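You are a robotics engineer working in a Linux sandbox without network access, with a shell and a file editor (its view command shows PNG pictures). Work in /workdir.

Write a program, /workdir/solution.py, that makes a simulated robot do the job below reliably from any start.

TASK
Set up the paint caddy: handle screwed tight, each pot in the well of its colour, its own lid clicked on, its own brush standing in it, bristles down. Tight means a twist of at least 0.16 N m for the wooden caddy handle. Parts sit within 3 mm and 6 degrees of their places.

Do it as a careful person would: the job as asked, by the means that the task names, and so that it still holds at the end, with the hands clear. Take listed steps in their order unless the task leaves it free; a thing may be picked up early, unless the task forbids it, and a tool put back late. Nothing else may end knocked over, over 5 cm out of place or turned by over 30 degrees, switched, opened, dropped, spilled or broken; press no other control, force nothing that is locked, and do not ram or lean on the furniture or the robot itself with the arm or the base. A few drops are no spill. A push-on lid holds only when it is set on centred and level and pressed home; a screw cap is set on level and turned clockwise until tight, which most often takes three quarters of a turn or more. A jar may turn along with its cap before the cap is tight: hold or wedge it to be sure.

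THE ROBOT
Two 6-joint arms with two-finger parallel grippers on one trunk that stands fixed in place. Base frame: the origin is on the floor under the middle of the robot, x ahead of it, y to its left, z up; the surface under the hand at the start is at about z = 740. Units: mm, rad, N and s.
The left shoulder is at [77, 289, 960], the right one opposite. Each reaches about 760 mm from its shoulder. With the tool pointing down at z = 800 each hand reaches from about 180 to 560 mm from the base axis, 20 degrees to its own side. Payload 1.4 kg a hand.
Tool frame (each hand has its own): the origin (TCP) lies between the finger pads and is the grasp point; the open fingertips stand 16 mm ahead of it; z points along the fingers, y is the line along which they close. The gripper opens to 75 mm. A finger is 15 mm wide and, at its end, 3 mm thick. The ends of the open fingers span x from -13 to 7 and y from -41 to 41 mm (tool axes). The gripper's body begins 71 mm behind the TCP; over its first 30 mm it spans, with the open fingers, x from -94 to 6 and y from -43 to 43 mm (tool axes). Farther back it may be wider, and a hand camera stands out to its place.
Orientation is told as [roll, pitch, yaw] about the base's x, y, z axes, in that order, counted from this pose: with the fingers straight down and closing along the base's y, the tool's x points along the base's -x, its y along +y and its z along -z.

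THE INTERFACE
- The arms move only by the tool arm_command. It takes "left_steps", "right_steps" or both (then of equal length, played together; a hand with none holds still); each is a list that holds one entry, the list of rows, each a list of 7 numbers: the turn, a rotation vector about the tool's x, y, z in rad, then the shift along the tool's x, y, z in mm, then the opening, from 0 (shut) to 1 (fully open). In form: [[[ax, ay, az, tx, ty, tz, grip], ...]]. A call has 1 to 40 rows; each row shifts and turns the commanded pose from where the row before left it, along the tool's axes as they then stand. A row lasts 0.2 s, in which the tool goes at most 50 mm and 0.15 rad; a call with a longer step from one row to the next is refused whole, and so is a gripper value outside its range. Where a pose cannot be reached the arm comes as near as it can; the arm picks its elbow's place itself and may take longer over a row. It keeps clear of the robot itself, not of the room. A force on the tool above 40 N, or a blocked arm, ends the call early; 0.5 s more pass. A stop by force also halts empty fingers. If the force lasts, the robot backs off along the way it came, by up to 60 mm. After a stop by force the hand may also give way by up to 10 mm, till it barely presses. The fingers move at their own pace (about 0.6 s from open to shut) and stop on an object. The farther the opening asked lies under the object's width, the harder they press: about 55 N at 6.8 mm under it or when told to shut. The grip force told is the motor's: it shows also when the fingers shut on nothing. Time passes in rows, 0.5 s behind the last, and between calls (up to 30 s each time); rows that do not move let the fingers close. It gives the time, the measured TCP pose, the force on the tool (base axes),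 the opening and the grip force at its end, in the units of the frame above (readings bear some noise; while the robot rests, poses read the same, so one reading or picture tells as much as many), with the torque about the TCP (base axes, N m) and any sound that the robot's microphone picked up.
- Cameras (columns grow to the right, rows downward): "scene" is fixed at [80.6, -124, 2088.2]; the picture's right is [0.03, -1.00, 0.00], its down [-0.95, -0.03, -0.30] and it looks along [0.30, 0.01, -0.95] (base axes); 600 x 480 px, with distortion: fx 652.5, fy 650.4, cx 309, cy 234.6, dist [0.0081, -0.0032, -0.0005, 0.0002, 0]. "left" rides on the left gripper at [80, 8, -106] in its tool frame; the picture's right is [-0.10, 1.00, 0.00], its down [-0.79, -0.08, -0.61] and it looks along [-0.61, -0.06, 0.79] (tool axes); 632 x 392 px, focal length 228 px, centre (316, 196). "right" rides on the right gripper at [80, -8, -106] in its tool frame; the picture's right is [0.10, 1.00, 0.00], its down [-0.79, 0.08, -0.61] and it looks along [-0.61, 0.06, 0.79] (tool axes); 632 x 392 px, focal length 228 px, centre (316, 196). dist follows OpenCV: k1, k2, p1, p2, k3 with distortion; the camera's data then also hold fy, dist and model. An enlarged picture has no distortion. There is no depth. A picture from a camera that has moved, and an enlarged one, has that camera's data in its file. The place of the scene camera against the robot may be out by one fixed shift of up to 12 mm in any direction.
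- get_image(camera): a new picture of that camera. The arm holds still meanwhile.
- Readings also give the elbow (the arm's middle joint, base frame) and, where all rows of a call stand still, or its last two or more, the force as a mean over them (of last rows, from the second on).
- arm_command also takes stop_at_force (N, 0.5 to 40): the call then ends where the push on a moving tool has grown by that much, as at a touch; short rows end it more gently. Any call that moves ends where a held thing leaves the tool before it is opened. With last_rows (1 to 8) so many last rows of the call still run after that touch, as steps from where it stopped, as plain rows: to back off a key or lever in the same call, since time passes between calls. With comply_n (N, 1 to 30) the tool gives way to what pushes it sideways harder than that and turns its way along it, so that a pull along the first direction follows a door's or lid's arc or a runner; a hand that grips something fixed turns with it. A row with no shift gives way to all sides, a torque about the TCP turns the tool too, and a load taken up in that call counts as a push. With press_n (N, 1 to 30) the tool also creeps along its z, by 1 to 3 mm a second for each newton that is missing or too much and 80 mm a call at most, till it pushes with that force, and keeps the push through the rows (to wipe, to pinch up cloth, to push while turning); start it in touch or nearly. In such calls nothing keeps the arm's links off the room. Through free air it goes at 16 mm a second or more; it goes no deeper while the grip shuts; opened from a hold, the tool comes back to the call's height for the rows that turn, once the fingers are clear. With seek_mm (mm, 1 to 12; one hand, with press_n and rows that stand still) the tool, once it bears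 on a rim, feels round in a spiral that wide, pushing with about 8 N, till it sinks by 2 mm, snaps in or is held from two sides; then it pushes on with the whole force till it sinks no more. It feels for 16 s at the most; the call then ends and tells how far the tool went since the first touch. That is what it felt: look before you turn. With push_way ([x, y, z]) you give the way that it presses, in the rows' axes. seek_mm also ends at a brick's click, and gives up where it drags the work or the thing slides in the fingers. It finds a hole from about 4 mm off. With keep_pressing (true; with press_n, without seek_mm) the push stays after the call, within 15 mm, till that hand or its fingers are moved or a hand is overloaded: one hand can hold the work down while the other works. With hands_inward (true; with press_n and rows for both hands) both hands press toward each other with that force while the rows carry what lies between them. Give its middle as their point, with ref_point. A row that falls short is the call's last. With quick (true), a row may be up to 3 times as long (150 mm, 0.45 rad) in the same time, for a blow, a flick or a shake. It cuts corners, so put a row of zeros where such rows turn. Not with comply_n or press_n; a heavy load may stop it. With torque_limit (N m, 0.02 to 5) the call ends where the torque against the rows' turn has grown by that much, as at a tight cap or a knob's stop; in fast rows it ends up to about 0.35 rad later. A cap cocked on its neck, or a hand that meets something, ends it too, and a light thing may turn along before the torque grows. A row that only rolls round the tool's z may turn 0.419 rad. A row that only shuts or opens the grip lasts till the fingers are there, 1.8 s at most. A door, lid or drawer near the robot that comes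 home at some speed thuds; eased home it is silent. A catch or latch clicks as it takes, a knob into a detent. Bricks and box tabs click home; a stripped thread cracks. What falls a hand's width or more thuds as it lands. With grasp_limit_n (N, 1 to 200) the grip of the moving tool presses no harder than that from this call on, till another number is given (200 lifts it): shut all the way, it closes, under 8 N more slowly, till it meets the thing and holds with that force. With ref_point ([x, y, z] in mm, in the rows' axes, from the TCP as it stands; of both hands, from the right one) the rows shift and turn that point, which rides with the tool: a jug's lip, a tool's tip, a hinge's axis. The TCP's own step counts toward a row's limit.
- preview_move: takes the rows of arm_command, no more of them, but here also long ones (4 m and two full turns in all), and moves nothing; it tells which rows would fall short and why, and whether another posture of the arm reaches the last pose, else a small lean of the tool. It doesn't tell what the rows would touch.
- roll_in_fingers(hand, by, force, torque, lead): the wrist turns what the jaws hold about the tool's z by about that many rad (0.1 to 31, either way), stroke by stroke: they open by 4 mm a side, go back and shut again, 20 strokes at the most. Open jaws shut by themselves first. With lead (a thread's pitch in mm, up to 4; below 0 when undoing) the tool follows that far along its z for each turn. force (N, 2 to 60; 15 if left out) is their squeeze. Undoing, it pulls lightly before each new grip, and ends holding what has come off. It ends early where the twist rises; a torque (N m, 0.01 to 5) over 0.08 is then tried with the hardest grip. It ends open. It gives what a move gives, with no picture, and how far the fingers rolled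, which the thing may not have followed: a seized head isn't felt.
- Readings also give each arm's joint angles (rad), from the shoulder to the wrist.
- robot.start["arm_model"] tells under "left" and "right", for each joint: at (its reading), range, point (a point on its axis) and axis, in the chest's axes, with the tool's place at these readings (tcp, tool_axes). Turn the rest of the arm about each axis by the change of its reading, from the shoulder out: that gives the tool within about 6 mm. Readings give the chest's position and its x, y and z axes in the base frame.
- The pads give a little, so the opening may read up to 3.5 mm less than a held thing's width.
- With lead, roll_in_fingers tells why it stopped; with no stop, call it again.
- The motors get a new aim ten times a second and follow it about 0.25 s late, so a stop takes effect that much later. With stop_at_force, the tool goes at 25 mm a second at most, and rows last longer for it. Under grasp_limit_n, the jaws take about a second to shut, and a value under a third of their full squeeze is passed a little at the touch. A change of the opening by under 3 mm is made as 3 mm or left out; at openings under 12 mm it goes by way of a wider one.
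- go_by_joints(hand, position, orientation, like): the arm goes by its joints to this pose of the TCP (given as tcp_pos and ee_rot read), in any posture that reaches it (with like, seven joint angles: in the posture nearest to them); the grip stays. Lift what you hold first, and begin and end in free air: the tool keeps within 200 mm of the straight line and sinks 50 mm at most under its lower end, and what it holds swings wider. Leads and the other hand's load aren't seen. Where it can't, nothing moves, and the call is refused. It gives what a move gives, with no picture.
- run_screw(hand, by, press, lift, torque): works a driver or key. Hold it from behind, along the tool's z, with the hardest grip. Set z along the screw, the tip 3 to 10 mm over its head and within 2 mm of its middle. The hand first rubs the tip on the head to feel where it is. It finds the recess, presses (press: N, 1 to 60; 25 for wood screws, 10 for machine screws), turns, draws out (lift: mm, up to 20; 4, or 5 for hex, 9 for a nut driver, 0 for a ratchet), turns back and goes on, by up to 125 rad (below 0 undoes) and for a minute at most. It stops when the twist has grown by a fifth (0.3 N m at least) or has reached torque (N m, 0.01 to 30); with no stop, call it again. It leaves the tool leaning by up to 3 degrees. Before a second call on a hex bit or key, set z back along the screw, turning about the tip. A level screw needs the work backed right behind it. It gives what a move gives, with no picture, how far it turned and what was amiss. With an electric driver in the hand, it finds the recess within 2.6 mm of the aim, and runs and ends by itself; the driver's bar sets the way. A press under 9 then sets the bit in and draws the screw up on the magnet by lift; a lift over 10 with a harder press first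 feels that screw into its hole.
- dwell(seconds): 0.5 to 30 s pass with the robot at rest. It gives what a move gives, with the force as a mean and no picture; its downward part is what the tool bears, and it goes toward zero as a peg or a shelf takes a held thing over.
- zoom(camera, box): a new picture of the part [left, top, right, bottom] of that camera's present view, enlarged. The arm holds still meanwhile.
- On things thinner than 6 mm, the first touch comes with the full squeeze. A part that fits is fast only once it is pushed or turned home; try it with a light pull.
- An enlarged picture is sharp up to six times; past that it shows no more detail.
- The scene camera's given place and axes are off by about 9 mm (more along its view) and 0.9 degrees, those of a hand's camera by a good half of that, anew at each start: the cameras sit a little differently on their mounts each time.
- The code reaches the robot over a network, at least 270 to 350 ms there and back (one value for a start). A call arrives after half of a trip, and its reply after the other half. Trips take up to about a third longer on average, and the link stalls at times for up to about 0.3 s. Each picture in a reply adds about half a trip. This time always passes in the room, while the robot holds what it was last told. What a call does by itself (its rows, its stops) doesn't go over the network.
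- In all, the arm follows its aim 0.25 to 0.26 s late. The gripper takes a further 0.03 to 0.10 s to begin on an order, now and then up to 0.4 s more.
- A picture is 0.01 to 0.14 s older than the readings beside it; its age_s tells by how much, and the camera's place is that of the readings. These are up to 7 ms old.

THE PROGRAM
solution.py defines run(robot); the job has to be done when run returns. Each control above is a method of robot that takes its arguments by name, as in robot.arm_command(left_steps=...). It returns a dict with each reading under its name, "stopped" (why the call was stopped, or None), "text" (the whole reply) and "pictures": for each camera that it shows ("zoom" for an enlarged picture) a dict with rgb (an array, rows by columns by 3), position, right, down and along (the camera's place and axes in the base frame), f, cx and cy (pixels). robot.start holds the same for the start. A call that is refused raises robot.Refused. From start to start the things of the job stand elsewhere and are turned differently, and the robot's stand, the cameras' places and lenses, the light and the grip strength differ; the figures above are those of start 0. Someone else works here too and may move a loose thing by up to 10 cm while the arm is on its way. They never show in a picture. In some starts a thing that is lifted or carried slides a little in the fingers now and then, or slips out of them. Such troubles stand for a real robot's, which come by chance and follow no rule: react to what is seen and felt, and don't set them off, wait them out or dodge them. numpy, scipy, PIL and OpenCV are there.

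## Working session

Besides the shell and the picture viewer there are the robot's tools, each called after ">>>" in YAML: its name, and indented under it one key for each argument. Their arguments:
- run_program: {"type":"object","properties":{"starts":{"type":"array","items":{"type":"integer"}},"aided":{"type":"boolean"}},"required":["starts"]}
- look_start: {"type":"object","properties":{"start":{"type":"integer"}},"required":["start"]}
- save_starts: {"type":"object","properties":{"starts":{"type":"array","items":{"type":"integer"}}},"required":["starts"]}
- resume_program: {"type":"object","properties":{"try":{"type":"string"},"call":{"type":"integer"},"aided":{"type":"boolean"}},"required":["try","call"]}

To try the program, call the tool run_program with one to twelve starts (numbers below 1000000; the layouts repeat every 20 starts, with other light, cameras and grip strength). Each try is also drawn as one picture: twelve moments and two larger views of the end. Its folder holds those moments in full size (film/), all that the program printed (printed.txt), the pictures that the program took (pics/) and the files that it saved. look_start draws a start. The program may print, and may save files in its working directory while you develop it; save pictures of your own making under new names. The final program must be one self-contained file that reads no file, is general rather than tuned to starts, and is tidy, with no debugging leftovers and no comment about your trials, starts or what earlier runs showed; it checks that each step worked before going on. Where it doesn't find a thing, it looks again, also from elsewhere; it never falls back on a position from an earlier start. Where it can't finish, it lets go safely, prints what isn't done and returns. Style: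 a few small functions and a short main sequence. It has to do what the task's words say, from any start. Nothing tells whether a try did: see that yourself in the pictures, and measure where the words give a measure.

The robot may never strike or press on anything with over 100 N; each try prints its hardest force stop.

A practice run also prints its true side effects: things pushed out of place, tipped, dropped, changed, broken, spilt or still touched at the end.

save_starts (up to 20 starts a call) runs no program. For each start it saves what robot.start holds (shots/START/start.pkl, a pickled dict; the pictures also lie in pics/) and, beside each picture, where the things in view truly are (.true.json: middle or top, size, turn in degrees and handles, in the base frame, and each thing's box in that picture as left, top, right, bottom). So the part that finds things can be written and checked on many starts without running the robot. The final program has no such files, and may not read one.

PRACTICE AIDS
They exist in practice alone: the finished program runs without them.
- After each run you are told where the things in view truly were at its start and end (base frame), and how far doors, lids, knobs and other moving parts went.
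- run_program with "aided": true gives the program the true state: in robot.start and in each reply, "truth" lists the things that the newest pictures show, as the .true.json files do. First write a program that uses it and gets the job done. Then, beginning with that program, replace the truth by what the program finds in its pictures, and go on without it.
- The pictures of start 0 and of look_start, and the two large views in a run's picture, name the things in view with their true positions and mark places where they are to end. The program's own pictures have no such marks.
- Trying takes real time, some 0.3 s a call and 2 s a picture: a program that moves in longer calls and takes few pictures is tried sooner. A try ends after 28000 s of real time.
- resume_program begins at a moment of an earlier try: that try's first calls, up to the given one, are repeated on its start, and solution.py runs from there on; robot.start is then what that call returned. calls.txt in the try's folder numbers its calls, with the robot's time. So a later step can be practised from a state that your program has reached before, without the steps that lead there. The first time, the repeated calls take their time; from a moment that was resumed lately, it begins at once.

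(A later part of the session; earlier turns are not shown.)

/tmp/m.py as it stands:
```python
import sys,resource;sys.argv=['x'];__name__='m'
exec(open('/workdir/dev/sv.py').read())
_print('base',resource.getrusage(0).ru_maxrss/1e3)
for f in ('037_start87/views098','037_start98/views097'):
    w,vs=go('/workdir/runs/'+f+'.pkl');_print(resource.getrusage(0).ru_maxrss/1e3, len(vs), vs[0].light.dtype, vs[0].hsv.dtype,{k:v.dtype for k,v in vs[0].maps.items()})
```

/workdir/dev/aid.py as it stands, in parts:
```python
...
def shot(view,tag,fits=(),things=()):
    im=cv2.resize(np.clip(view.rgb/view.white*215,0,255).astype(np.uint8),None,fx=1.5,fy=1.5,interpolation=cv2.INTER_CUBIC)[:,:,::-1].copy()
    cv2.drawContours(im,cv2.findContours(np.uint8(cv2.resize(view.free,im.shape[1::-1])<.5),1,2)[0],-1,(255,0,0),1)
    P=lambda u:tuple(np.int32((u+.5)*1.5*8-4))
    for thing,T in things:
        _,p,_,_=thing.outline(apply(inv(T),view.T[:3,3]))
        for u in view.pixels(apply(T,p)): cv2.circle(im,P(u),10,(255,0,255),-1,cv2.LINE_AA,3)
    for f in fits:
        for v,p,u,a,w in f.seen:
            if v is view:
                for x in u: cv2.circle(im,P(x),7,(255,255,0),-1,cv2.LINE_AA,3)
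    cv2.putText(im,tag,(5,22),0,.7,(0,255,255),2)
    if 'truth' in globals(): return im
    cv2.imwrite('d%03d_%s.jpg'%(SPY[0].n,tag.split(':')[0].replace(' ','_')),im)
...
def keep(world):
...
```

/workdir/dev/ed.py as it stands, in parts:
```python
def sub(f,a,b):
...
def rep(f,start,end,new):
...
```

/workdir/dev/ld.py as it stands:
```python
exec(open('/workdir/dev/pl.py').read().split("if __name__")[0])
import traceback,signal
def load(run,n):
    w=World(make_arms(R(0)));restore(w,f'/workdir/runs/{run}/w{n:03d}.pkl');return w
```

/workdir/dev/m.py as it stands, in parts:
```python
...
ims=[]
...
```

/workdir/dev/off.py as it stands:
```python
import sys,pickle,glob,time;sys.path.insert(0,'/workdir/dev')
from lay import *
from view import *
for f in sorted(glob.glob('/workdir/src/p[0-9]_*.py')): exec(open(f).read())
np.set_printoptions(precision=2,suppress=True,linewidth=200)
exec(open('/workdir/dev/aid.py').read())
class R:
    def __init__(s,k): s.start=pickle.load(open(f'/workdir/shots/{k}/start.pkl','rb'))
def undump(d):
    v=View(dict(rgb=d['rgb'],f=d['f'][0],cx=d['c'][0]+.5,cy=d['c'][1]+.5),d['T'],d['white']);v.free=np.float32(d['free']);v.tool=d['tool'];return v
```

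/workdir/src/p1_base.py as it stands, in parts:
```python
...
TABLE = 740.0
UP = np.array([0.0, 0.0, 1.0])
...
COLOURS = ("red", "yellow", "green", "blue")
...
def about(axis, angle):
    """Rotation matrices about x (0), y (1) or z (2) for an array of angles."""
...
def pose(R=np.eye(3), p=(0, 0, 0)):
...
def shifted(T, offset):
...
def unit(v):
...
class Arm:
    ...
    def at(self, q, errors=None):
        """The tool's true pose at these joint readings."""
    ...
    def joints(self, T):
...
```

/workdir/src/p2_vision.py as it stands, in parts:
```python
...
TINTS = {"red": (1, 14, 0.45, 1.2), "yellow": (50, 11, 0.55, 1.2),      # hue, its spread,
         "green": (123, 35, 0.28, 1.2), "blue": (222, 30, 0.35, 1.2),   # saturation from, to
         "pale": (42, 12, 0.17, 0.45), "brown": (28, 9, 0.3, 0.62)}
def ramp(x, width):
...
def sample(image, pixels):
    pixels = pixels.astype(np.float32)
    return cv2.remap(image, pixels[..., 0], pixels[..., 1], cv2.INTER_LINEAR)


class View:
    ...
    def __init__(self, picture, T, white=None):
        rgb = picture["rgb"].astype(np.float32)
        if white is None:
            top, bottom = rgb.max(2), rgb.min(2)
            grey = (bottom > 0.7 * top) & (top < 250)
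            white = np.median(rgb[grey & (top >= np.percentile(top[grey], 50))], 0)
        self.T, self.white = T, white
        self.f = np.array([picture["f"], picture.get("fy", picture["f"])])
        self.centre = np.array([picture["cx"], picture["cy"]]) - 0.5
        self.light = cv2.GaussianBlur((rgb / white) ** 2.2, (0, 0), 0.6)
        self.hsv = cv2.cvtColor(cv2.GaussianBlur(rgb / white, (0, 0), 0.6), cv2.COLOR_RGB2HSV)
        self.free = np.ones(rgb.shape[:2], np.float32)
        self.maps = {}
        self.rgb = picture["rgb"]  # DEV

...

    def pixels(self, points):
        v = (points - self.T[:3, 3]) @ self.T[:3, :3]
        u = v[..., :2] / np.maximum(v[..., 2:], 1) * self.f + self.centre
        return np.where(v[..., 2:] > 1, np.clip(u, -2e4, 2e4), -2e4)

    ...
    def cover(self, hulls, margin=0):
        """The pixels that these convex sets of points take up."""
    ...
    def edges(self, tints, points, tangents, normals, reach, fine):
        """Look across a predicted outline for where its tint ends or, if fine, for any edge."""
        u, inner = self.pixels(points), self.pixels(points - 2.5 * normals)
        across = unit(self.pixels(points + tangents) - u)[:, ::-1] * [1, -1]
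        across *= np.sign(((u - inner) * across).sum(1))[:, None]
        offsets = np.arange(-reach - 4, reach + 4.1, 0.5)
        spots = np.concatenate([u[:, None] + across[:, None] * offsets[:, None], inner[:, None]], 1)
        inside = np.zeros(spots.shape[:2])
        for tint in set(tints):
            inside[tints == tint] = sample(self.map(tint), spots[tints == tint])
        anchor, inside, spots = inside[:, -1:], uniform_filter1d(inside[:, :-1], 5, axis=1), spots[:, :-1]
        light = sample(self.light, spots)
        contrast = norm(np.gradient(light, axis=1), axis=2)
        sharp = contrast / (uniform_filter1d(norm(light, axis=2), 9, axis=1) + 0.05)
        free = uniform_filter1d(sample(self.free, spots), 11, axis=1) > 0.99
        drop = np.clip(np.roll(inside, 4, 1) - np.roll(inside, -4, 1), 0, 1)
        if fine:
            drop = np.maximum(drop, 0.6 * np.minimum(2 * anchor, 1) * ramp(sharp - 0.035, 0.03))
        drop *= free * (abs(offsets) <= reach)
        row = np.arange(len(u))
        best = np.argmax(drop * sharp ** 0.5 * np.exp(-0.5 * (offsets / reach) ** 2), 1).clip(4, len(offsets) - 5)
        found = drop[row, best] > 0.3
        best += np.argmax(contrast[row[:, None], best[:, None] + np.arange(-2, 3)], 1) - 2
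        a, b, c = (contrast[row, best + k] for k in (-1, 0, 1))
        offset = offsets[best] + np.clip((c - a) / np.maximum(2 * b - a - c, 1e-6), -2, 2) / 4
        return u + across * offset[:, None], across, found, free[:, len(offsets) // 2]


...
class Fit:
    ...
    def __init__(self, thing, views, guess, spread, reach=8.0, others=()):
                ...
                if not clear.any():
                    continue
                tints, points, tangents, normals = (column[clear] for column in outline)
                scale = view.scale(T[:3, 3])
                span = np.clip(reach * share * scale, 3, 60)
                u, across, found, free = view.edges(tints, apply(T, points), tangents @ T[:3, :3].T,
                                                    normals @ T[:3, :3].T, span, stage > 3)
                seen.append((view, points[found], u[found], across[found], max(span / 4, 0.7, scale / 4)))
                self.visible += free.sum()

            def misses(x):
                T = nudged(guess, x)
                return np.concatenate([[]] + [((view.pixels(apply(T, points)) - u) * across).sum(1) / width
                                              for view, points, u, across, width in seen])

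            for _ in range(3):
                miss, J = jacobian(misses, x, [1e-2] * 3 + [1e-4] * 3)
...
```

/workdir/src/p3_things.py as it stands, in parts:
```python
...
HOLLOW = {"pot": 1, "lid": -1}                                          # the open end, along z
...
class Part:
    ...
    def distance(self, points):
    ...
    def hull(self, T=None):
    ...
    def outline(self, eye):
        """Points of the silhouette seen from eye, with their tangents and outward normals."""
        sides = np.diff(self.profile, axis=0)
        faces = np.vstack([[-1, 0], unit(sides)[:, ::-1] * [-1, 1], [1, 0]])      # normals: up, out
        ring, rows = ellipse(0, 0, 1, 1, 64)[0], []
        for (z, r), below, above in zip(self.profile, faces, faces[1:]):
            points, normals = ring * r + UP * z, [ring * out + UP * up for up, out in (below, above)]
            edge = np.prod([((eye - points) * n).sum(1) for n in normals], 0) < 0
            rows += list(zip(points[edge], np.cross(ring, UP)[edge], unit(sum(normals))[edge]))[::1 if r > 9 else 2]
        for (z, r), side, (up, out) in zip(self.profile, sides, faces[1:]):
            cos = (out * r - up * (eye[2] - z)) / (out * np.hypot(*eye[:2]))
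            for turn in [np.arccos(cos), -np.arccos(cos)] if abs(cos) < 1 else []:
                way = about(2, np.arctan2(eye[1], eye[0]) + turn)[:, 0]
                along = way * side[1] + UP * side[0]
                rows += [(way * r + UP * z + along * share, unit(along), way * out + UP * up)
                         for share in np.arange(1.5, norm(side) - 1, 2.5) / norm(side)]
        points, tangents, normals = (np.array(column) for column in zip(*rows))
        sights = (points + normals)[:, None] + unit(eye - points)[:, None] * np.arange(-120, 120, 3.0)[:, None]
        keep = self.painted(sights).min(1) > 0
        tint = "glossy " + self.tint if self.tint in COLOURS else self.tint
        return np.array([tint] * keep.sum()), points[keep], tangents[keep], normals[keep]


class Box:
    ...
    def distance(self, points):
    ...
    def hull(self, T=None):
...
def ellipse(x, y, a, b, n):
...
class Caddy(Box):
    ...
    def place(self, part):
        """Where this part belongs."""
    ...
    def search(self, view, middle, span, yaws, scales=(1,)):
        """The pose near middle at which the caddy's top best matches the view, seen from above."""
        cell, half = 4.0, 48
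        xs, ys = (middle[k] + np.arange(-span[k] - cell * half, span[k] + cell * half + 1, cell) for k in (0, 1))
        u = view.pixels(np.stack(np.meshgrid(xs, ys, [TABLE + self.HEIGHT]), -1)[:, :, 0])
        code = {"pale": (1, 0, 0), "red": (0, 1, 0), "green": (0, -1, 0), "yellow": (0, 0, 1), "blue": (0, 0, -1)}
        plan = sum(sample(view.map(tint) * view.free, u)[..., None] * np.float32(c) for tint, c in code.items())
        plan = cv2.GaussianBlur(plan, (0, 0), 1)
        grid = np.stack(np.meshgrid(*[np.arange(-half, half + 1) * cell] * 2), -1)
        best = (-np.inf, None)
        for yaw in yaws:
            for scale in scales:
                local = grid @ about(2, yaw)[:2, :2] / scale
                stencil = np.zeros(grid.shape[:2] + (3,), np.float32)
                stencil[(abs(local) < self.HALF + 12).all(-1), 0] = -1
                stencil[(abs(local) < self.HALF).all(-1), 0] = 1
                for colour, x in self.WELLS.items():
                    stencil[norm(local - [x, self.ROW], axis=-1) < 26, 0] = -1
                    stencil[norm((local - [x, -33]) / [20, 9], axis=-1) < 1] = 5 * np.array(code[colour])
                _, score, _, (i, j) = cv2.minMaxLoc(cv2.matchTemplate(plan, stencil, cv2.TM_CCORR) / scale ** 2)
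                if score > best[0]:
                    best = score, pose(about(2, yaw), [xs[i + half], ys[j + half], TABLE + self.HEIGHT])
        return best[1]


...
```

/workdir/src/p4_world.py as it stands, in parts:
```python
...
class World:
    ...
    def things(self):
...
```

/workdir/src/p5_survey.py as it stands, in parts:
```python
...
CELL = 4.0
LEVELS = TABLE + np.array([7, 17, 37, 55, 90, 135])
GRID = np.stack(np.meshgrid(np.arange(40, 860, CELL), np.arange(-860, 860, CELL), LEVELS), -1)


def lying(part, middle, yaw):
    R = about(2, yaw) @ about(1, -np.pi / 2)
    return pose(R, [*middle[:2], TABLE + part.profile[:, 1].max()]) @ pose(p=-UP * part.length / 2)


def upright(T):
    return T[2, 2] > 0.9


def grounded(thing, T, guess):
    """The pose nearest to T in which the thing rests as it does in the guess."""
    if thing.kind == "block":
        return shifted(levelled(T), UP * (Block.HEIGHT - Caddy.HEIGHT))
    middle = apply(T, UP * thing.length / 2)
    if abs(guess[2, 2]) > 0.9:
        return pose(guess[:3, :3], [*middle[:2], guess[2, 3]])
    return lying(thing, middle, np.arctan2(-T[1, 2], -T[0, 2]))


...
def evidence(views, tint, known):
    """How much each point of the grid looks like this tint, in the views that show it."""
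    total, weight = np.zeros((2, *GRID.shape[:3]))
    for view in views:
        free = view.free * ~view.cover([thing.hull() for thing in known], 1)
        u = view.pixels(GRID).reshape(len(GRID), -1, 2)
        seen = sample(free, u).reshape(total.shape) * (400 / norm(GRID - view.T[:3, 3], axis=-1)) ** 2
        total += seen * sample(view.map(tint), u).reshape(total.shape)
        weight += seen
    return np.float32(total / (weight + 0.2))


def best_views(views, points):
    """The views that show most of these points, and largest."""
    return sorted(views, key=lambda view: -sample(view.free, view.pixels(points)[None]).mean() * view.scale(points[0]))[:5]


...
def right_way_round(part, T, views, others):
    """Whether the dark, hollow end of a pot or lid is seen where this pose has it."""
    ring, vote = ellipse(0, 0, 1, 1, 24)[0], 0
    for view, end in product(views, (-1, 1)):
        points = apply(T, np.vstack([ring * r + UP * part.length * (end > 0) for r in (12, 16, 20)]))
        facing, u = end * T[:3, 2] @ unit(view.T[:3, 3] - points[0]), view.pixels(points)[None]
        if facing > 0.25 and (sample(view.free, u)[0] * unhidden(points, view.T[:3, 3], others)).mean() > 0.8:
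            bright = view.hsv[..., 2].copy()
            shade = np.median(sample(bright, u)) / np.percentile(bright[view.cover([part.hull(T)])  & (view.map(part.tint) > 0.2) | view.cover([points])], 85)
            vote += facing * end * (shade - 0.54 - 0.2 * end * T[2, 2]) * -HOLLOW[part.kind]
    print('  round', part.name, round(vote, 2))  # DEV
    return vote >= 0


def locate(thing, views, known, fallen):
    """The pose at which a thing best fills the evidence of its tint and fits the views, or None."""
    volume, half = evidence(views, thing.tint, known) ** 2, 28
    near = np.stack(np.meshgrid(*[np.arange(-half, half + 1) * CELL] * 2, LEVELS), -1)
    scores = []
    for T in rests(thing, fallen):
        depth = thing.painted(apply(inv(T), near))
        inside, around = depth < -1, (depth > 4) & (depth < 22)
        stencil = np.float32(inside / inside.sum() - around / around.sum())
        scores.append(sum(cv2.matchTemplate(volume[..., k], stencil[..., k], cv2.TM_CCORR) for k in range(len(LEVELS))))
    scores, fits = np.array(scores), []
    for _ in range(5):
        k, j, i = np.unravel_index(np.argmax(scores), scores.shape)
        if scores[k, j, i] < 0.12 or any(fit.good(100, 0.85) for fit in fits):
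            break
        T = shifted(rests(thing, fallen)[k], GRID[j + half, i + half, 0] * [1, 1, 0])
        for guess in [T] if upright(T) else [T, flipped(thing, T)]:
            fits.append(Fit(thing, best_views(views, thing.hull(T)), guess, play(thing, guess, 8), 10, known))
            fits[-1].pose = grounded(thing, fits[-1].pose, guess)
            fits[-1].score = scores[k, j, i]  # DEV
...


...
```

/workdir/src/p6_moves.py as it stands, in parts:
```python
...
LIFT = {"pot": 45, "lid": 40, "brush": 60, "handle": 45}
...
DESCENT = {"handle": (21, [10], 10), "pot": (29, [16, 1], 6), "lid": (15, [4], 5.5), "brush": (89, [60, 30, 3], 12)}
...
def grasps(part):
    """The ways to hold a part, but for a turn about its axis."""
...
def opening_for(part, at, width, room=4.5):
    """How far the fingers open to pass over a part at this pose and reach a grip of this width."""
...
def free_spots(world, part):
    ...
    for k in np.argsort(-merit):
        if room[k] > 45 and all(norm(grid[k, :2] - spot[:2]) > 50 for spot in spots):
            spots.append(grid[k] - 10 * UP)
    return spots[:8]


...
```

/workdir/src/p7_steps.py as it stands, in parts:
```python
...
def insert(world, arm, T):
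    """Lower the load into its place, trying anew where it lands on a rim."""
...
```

View /workdir/runs/037_start90/film.png

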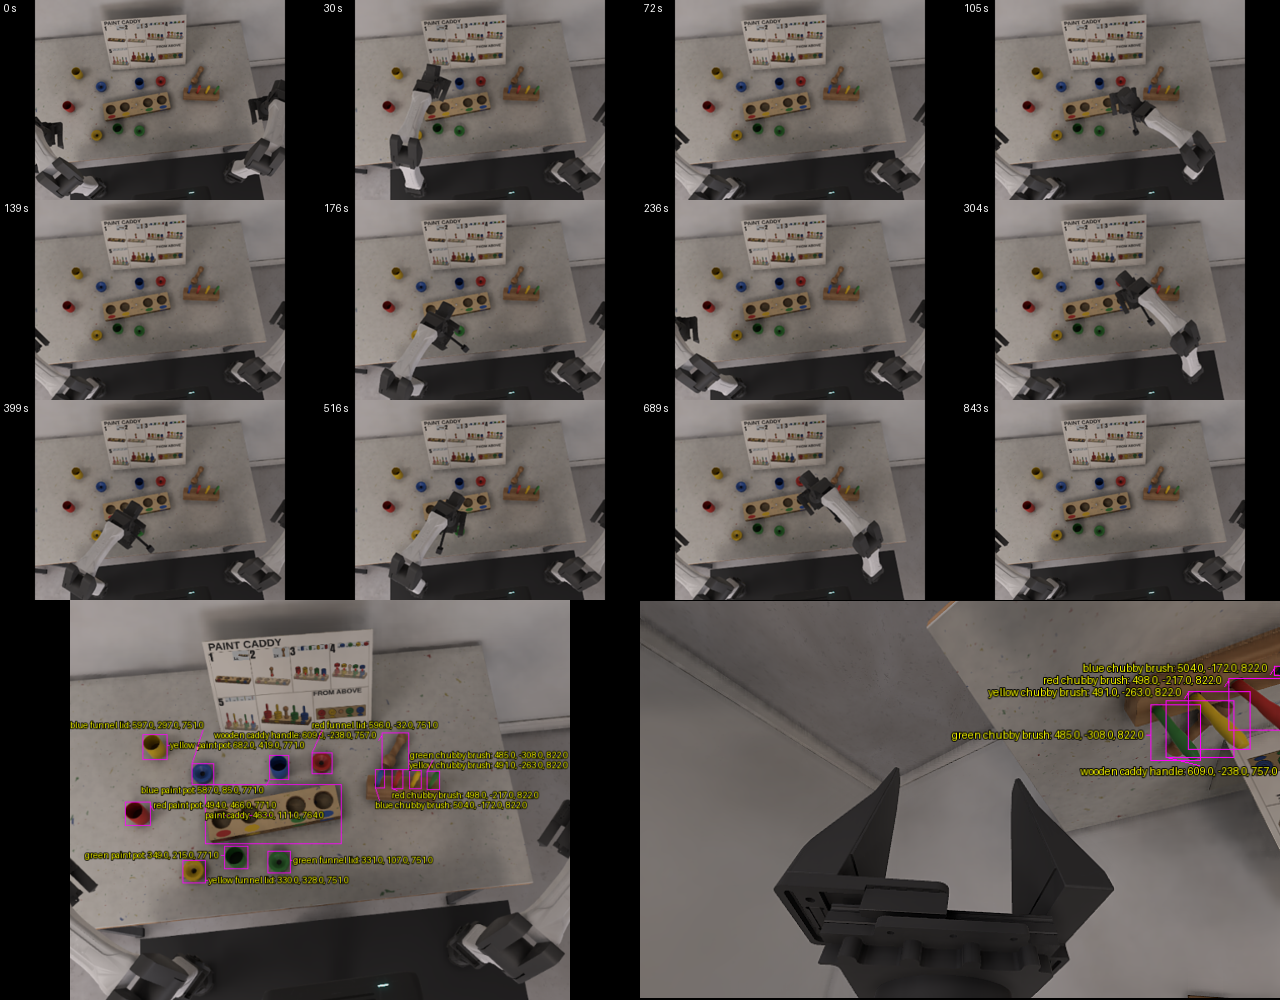

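```bash
cd /workdir; cat > /tmp/t.py <<'E'
exec(open('/workdir/dev/ld.py').read())
print=_print
print([j['range'] for j in R(0).start['arm_model']['right']['joints']] if 'joints' in R(0).start['arm_model']['right'] else R(0).start['arm_model']['right'])
def why(w,p,at,a,end,n=6):
  out=[]
  for k,g in enumerate(grasps(p)):
    op=opening_for(p,at,g.width,g.room if end else 4.5)
    lift=max(LIFT[p.kind], (DESCENT[p.kind][0] + 12) * (w.caddy.distance(at[:3, 3]) < 0))
    T=at@pose(about(2,np.radians(np.arange(0,360,6))))@g.pose
    room=np.minimum(a.room(T),a.room(shifted(T,UP*lift)))
    ok=room>-0.15
    if not ok.any(): continue
    gap=np.minimum.reduce([w.gap(a,shifted(T[ok],UP*h*lift),op,[p]) for h in (0,.4,1)])
    for r,ga,t in zip(room[ok],gap,T[ok]): out.append((round(min(r*60,ga),1),k,float(round(r,3)),float(round(ga,1)),t[:3,2].round(2),a.joints(t).round(2),(t@a.eye)[2,3].round()))
  for o in sorted(out,key=lambda o:-o[0])[:n]: print(*o)
if __name__=='__main__':
  w=load('037_start86',597);p=w.lids[3]
  why(w,p,w.caddy.place(p),w.arms[1],0)
  for b in w.lids: b.pose=w.caddy.place(b)
  for b in w.brushes: print(b.name);why(w,b,w.caddy.place(b),w.arms[1],0,2);b.pose=w.caddy.place(b)
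E
cp /tmp/t.py dev/why.py; python3 /tmp/t.py;  awk -F'[# ]' '$2>=862 && $2<=1001' runs/037_start86/log.txt | grep -v -E 'seated|round|locate|brush' | cut -c1-170 | head -40
```

```text
{'at': [0.4311, 0.08884, 0.0, 1.63363, 1.41738, 1.55858, 0.42708], 'range': [[-2.58309, 3.01942], [-1.53589, 2.05949], [0.0, 0.0], [0.03491, 3.05433], [-1.53589, 1.53589], [0.03491, 3.10669], [-2.05949, 2.05949]], 'point': [[60.0, -300.0, -40.9], [78.2, -291.6, 0.0], [78.2, -291.6, 0.0], [99.4, -281.8, 263.0], [327.7, -176.8, 285.3], [363.7, -160.3, 211.3], [327.7, -176.4, 176.0]], 'axis': [[0.0, 0.0, 1.0], [-0.4179, 0.9085, 0.0], [0.0, 0.0, 0.0], [-0.4179, 0.9085, 0.0], [-0.4179, 0.9085, 0.0], [-0.9085, -0.4179, -0.0017], [-0.0036, 0.0119, -0.9999]], 'slides': [False, False, False, False, False, False, False], 'tcp': [283.2, -175.0, 45.1], 'tool_axes': [[-1.0, -0.0041, 0.0035], [-0.0041, 0.9999, 0.0119], [-0.0036, 0.0119, -0.9999]]}
7.4 25 0.392 7.4 [ 0.8 -0.2 -0.6] [0.5 1.1 1.  0.3 2.2 0.5] 819.0
7.4 25 0.512 7.4 [ 0.8 -0.1 -0.6] [0.5 1.1 1.1 0.2 2.1 0.3] 819.0
7.4 25 0.599 7.4 [ 0.8 -0.  -0.6] [0.5 1.  1.1 0.1 2.  0.3] 819.0
7.4 26 0.282 7.4 [ 0.8 -0.4 -0.5] [0.6 1.2 0.8 0.3 2.4 0.6] 800.0
7.4 26 0.484 7.4 [ 0.8 -0.3 -0.5] [0.6 1.1 1.  0.1 2.3 0.5] 800.0
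7.4 26 0.623 7.4 [ 0.8 -0.2 -0.5] [0.5 1.1 1.2 0.  2.2 0.4] 800.0
red brush
43.3 59 0.881 43.3 [ 0.9 -0.1 -0.5] [-0.   0.7  1.6 -0.2  1.7 -0. ] 869.0
43.1 94 0.719 44.6 [ 0.7 -0.5 -0.5] [ 0.1  0.8  1.5 -0.1  2.1  0.3] 868.0
yellow brush
29.3 94 0.88 29.3 [ 0.8  0.3 -0.5] [-0.   0.7  1.6 -0.2  1.3 -0.3] 868.0
29.1 93 0.678 29.1 [ 0.8  0.2 -0.6] [ 0.   0.7  1.4  0.   1.4 -0.2] 887.0
green brush
30.0 94 0.503 30.0 [ 0.8 -0.3 -0.5] [0.4 0.8 1.3 0.1 2.2 0.4] 868.0
30.0 95 0.57 30.0 [ 0.8 -0.4 -0.4] [ 0.5  0.9  1.3 -0.1  2.4  0.4] 848.0
blue brush
47.6 61 0.859 47.6 [ 1.  -0.  -0.3] [ 0.5  0.8  1.6 -0.6  2.1  0.1] 832.0
44.9 96 0.854 44.9 [ 1.  -0.  -0.3] [ 0.5  0.8  1.6 -0.6  2.1  0.1] 829.0
#863    stray [-0.6 -0.9 -0. ] [-1.7 -0.5  0. ]
#865   slid? 50 0.7 [ 0.4  0.3 -0.4 -1.9  0.2] 49 0.72
#865 held blue lid 50 0.7 [ 0.5  0.4 -0.6] [-2.2  0.2] [657.4 -57.5 820.8] 1.0 ([643.0, -69.0, 827.0], -50.0, 10)
#865 caddy 54 0.6 [ 0.2 -0.  -0.3] [ 671.6 -192.6  771. ] 93.0 ([668.0, -201.0, 764.0], 93.0, 0)
#865 pot 21 1.0 [ 0.2  0.1 -0. ]
#866 down 4 [0.9 0.2 7.4] [ 0.1 -0.6  1.2]
#867 press [-1.4 -0.6  6.3] [1.3 0.2 1.1]
#867 Setback: the blue lid does not go in
#870   slid? 48 0.66 [ 0.4  1.6 -0.7  0.5 -0.2] 57 0.78
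#870 held blue lid 48 0.66 [ 0.6  2.4 -1. ] [ 0.6 -0.3] [ 311.6 -123.5  808.3] 87.5 ([302.0, -125.0, 819.0], 4.0, 81)
#873 set [-1.4  2.  -7.3] [-0.6 -1.6  0.5]
#877 see blue lid 6 0.11 [0.  0.7 7.1] [ 308.4 -110.   767.3] ([299.0, -91.0, 751.0], 2.0, 180)
#877 Setback: the blue lid is not where it was
#925   found blue lid [300.5 -84.3 751. ] -1.0 ([299.0, -91.0, 751.0], 2.0, 180)
#925 ===== blue lid left tilt 38.0 stop [342.2 -72.2 767.8]
#927 see blue lid 64 1.0 [ 0.8  1.  -1.5] [301.3 -85.3 752.5] ([299.0, -91.0, 751.0], 2.0, 180)
#929 see blue lid 64 1.0 [-0.9 -0.1  0.2] [300.4 -85.3 752.3] ([299.0, -91.0, 751.0], 2.0, 180)
#931 at [ 1.2 -1.7 -1.4] [-2.   1.2  1.1]
#932 width 54.5
#934 held blue lid 45 1.0 [-0.9  0.6 -0.8] [-0.  -0.1] [297.6 -83.1 790.7] 179.3 ([296.0, -88.0, 789.0], 1.0, 179)
#936 held blue lid 46 1.0 [-0.9  0.6 -0.8] [ 0.  -0.1] [347.4 -75.6 803.1] 91.0 ([344.0, -80.0, 802.0], -133.0, 91)
#939 set [-0.6  0.2 -0.4] [-0.   0.4  3.5]
#943 see blue lid 78 1.0 [0.5 3.8 3.1] [349.  -84.5 767. ] ([345.0, -90.0, 767.0], -131.0, 97)
#943 ===== blue lid right tilt 45.0 stop [350. -80. 740.]
#947 see blue lid 80 1.0 [ 0.4 -1.2 -1.9] [348.4 -82.4 767. ] ([345.0, -90.0, 767.0], -131.0, 97)
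#949 see blue lid 66 0.82 [-0.3 -0.3  0.1] [348.7 -82.1 766.7] ([345.0, -90.0, 767.0], -131.0, 97)
#949 Setback: no room to take the blue lid
#996   found blue lid [348.1 -82.8 767.8] 0.0 ([345.0, -90.0, 767.0], -131.0, 97)
#996 ===== blue lid right tilt 45.0 stop [350. -80. 740.]
#998 see blue lid 80 1.0 [ 0.4 -0.8  0.1] [348.8 -82.3 767.1] ([345.0, -90.0, 767.0], -131.0, 97)
#1000 see blue lid 69 0.86 [-0.5  0.1 -0.2] [348.6 -82.1 766.4] ([345.0, -90.0, 767.0], -131.0, 97)
#1000 Setback: no room to take the blue lid
```

```bash
cd /workdir; python3 - <<'E'
import sys;sys.path.insert(0,'dev')
from ed import *
f='p2_vision.py'
sub(f,'''    pixels = pixels.astype(np.float32)
    return cv2.remap(image, pixels[..., 0], pixels[..., 1], cv2.INTER_LINEAR)
''','''    """Values from 0 to 1 out of an image of whole numbers."""
    values = cv2.remap(image, pixels.astype(np.float32), None, cv2.INTER_LINEAR)
    return values / np.float32(np.iinfo(image.dtype).max)
''')
rep(f,'''        self.T, self.white = T, white''','''    def pixels(self''','''        self.T, self.rgb, self.white = T, picture["rgb"], white
        self.f = np.array([picture["f"], picture.get("fy", picture["f"])])
        self.centre = np.array([picture["cx"], picture["cy"]]) - 0.5
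        self.light = np.uint16(cv2.GaussianBlur((rgb / 255) ** 2.2, (0, 0), 0.6) * 65534)
        self.free = np.full(rgb.shape[:2], 255, np.uint8)
        self.maps = {"any": self.free.copy()}

    def map(self, tint):
        """How much each pixel looks like this tint. A glossy one may be washed out."""
        if tint not in self.maps:
            hue, spread, low, high = TINTS[tint.split()[-1]]
            H, S, V = cv2.split(cv2.cvtColor(cv2.GaussianBlur(self.rgb / self.white, (0, 0), 0.6), cv2.COLOR_RGB2HSV))
            lit = ramp(V - 0.6, 0.3) if tint == "pale" else ramp(V - 0.1, 0.08)
            strong = (ramp(S - low, 0.1) + ramp(S - (0.15 if "glossy" in tint else low), 0.1)) / 2
            like = ramp(spread - abs((H - hue + 180) % 360 - 180), spread * 0.4)
            self.maps[tint] = np.uint8(255 * like * strong * ramp(high - S, 0.1) * lit)
        return self.maps[tint]

''')
sub(f,'''        light = sample(self.light, spots)
''','''        light = sample(self.light, spots) * (255 / self.white) ** 2.2
''')
sub(f,'''                self.visible += free.sum()''','''                self.visible += (free & (found | (tints != "any"))).sum()''')
f='p3_things.py'
sub(f,'view.map(tint) * view.free, u)','view.map(tint) & view.free, u)')
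sub(f,'''        tint = "glossy " + self.tint if self.tint in COLOURS else self.tint
        return np.array([tint] * keep.sum()), points[keep], tangents[keep], normals[keep]
''','''        tints = np.full(len(points), "glossy " + self.tint if self.tint in COLOURS else self.tint)
        outline = [column[keep] for column in (tints, points, tangents, normals)]
        return self.with_glare(outline, eye) if self.kind in HOLLOW else outline

    def with_glare(self, outline, eye):
        """Seen at a low angle, the closed end shines: its rim then is an edge all round, of no sure tint."""
        end, ring = -HOLLOW[self.kind], ellipse(0, 0, 1, 1, 64)[0]
        z, r = self.profile[-1 if end > 0 else 0]
        if not 0 < end * unit(eye - UP * z)[2] < 0.45:
            return outline
        rim = np.full(len(ring), "any"), ring * r + UP * z, np.cross(ring, UP), unit(ring + UP * end)
        return [np.concatenate([old[outline[1][:, 2] != z], new]) for old, new in zip(outline, rim)]
''')
f='p5_survey.py'
rep(f,'def lying(','def upright','''def lying(part, middle, yaw, lean=0.0):
    R = about(2, yaw) @ about(1, lean - np.pi / 2)
    return pose(R, [*middle[:2], TABLE + part.profile[:, 1].max()]) @ pose(p=-UP * part.length / 2)


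''')
sub(f,'np.arctan2(-T[1, 2], -T[0, 2]))','np.arctan2(-T[1, 2], -T[0, 2]), np.clip(T[2, 2], -0.13, 0.13))')
rep(f,'    total, weight = np.zeros','def best_views','''    total, weight = np.zeros((2, *GRID.shape[:3]), np.float32)
    for view in views:
        free = view.free * ~view.cover([thing.hull() for thing in known], 1)
        for k, level in enumerate(GRID):
            u = view.pixels(level)
            seen = sample(free, u) * 400 ** 2 / ((level - view.T[:3, 3]) ** 2 @ np.ones(3))
            total[k] += seen * sample(view.map(tint), u)
            weight[k] += seen
    return total / (weight + 0.2)


''')
sub(f,'''GRID = np.stack(np.meshgrid(np.arange(40, 860, CELL), np.arange(-860, 860, CELL), LEVELS), -1)
''','''

def grid(xs, ys):
    """Points by level, row and column."""
    return np.stack(np.meshgrid(LEVELS, ys, xs, indexing="ij")[::-1], -1)


GRID = grid(np.arange(40, 860, CELL), np.arange(-860, 860, CELL))
''')
sub(f,'''    near = np.stack(np.meshgrid(*[np.arange(-half, half + 1) * CELL] * 2, LEVELS), -1)
''','''    near = grid(*[np.arange(-half, half + 1) * CELL] * 2)
''')
sub(f,'''sum(cv2.matchTemplate(volume[..., k], stencil[..., k], cv2.TM_CCORR) for k in range(len(LEVELS))))''','''sum(cv2.matchTemplate(*pair, cv2.TM_CCORR) for pair in zip(volume, stencil)))''')
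sub(f,'GRID[j + half, i + half, 0]','GRID[0, j + half, i + half]')
rep(f,'''            bright = view.hsv''','''    print('  round\'''','''            bright = np.uint8((view.rgb * (view.white.min() / view.white)).max(2))
            body = view.cover([part.hull(T)]) & (view.map(part.tint) > 50) | view.cover([points])
            shade = 255 * np.median(sample(bright, u)) / max(np.percentile(bright[body], 85), 1)
            vote -= HOLLOW[part.kind] * facing * end * (shade - 0.54 - 0.2 * end * T[2, 2])
''')
f='p6_moves.py'
sub(f,'''    grid = np.stack(np.meshgrid(np.arange(290, 560, 20.0), np.arange(-400, 401, 20.0), [TABLE + 10]), -1).reshape(-1, 3)
    table = cv2.convexHull(np.float32(world.spots)[:, :2].copy())
    grid = grid[[cv2.pointPolygonTest(table, (x, y), True) > -25 for x, y, _ in grid]]
    room = np.min([thing.distance(grid) for thing in world.things() if thing is not part], 0)
    merit = 3 * np.minimum(room, 95) - 0.5 * norm(grid[:, :2] - [340, 0.4 * world.caddy.pose[1, 3]], axis=1)
''','''    table = cv2.convexHull(np.float32(world.spots)[:, :2].copy())
    places = np.array([(x, y, TABLE + 10) for y, x in product(range(-400, 401, 20), range(290, 560, 20))
                       if cv2.pointPolygonTest(table, (x, y), True) > -25])
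    room = np.min([thing.distance(places) for thing in world.things() if thing is not part], 0)
    merit = 3 * np.minimum(room, 95) - 0.5 * norm(places[:, :2] - [340, 0.4 * world.caddy.pose[1, 3]], axis=1)
''')
sub(f,'norm(grid[k, :2] - spot[:2])','norm(places[k, :2] - spot[:2])')
sub(f,'spots.append(grid[k] - 10 * UP)','spots.append(places[k] - 10 * UP)')
E
sed -i 's/np.uint8(cv2.resize(view.free,im.shape\[1::-1\])<.5)/np.uint8(cv2.resize(view.free,im.shape[1::-1])<128)/' dev/aid.py
sed -i "s/v.free=np.float32(d\['free'\])/v.free=np.uint8(d['free'])*255/" dev/off.py
python3 /tmp/m.py; python3 dev/sv.py '036_start76/views*' '036_start6[038]/views*'
```

```text
base 106.508
037_start87 98 15s seated 0 missing [] odd []
      locate red brush [(0.63, 411, 0.77), (0.19, 149, 0.25), (0.17, 104, 0.18), (0.12, 28, 0.05)]
      locate blue brush [(0.63, 463, 0.78), (0.21, 117, 0.2), (0.16, 105, 0.18), (0.14, 169, 0.33)]
036_start76 98 15s seated 0 missing [] odd []
036_start76 1058 11s seated 12 missing [] odd []
036_start76 464 14s seated 3 missing [] odd []
036_start76 625 13s seated 7 missing [] odd [('green lid', array([ 305., -176.,  751.]), np.float64(-1.0))]
      locate green brush [(0.58, 390, 0.78), (0.21, 126, 0.21), (0.19, 110, 0.19), (0.17, 32, 0.08), (0.13, 85, 0.17)]
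036_start76 695 17s seated 7 missing [] odd [('green lid', array([335.,  98., 768.]), np.float64(-0.1))]
      locate green lid [(0.48, 114, 0.29), (0.14, 18, 0.05)]
      locate green lid [(0.48, 114, 0.29), (0.14, 18, 0.05)]
036_start76 745 16s seated 7 missing [] odd [('green lid', array([335.,  97., 768.]), np.float64(0.1))]
      locate green lid [(0.46, 80, 0.2), (0.14, 52, 0.13)]
      locate green lid [(0.46, 80, 0.2), (0.14, 52, 0.13)]
036_start76 834 16s seated 7 missing [] odd [('green lid', array([330.,  98., 768.]), np.float64(-0.1))]
      locate red brush [(0.51, 416, 0.77), (0.21, 76, 0.13), (0.18, 139, 0.26)]
      locate green lid [(0.5, 184, 0.47), (0.12, 60, 0.15)]
      locate green lid [(0.5, 184, 0.47), (0.12, 60, 0.15)]
036_start60 98 15s seated 0 missing [] odd []
      locate red brush [(0.59, 366, 0.76), (0.27, 31, 0.05), (0.14, 58, 0.12), (0.13, 90, 0.15), (0.12, 264, 0.58)]
036_start60 722 11s seated 12 missing [] odd []
036_start63 97 18s seated 0 missing [] odd []
036_start63 692 11s seated 12 missing [] odd []
036_start68 100 20s seated 0 missing ['blue brush'] odd []
      locate blue brush [(0.28, 72, 0.14), (0.24, 18, 0.04), (0.22, 112, 0.19), (0.22, 42, 0.09), (0.2, 135, 0.24)]
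      locate yellow lid [(0.81, 288, 0.77), (0.24, 58, 0.15), (0.19, 46, 0.12), (0.18, 102, 0.26), (0.16, 50, 0.13)]
      locate blue brush [(0.28, 72, 0.14), (0.24, 18, 0.04), (0.22, 112, 0.19), (0.2, 135, 0.24), (0.18, 95, 0.18)]
      locate blue brush [(0.28, 72, 0.14), (0.24, 18, 0.04), (0.22, 112, 0.19), (0.2, 135, 0.24), (0.18, 95, 0.18)]
036_start68 150 16s seated 0 missing [] odd []
036_start68 458 15s seated 2 missing [] odd []
036_start68 830 9s seated 12 missing [] odd []
      locate blue brush [(0.41, 196, 0.75), (0.19, 106, 0.18), (0.17, 82, 0.16)]Traceback (most recent call last):
  File "/tmp/m.py", line 5, in <module>
    w,vs=go('/workdir/runs/'+f+'.pkl');_print(resource.getrusage(0).ru_maxrss/1e3, len(vs), vs[0].light.dtype, vs[0].hsv.dtype,{k:v.dtype for k,v in vs[0].maps.items()})
                                                                                                               ^^^^^^^^^
AttributeError: 'View' object has no attribute 'hsv'
```

```bash
cd /workdir; sed -i 's/, len(vs).*/)/' /tmp/m.py; python3 /tmp/m.py | grep -v locate; python3 dev/sv.py -v '036_start76/views745' '036_start76/views695' '036_start76/views834' | grep -E 'green lid'; grep -E 'blue brush' runs/036_start68/log.txt | head -5 | cut -c1-150; cat > /tmp/t.py <<'E'
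import sys;sys.argv=['x'];__name__='m'
exec(open('/workdir/dev/sv.py').read())
import view as V_
vs=[undump(x) for x in pickle.load(open('/workdir/runs/036_start68/views100.pkl','rb'))]
V_.grid([v.rgb for v in vs[10:]],3,scale=.7)
E
python3 /tmp/t.py
```

```text
base 106.644
037_start87 98 16s seated 0 missing [] odd []
227.124
037_start98 97 14s seated 0 missing [] odd []
325.944
036_start76 745 15s seated 7 missing [] odd [('green lid', array([335.,  97., 768.]), np.float64(0.1))]
      locate green lid [(0.46, 80, 0.2), (0.14, 52, 0.13)]
      locate green lid [(0.46, 80, 0.2), (0.14, 52, 0.13)]
        round green lid -0.07
        found green lid [334.6  97.  767.8] 0.12 None
036_start76 695 17s seated 7 missing [] odd [('green lid', array([335.,  98., 768.]), np.float64(-0.1))]
      locate green lid [(0.48, 114, 0.29), (0.14, 18, 0.05)]
      locate green lid [(0.48, 114, 0.29), (0.14, 18, 0.05)]
        round green lid -0.28
        found green lid [334.8  97.5 767.8] -0.13 None
036_start76 834 17s seated 7 missing [] odd [('green lid', array([330.,  98., 768.]), np.float64(-0.1))]
      locate green lid [(0.5, 184, 0.47), (0.12, 60, 0.15)]
      locate green lid [(0.5, 184, 0.47), (0.12, 60, 0.15)]
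        round green lid 0.28
        found green lid [329.8  98.  767.8] -0.13 None
#100   found blue brush [ 473.7 -248.7  822.2] 1.0 ([460.0, -246.0, 822.0], -90.0, 0)
#150   found blue brush [ 474.  -247.5  822.2] 1.0 ([460.0, -246.0, 822.0], -90.0, 0)
#458   found blue brush [ 473.6 -247.8  822.2] 1.0 ([460.0, -246.0, 822.0], -90.0, 0)
#757 ===== blue brush right tilt 30.0 stop None
#760 see blue brush 119 1.0 [ 1.2 -0.3  0.7] [ 473.2 -248.5  822.9] ([460.0, -246.0, 822.0], -90.0, 0)
```

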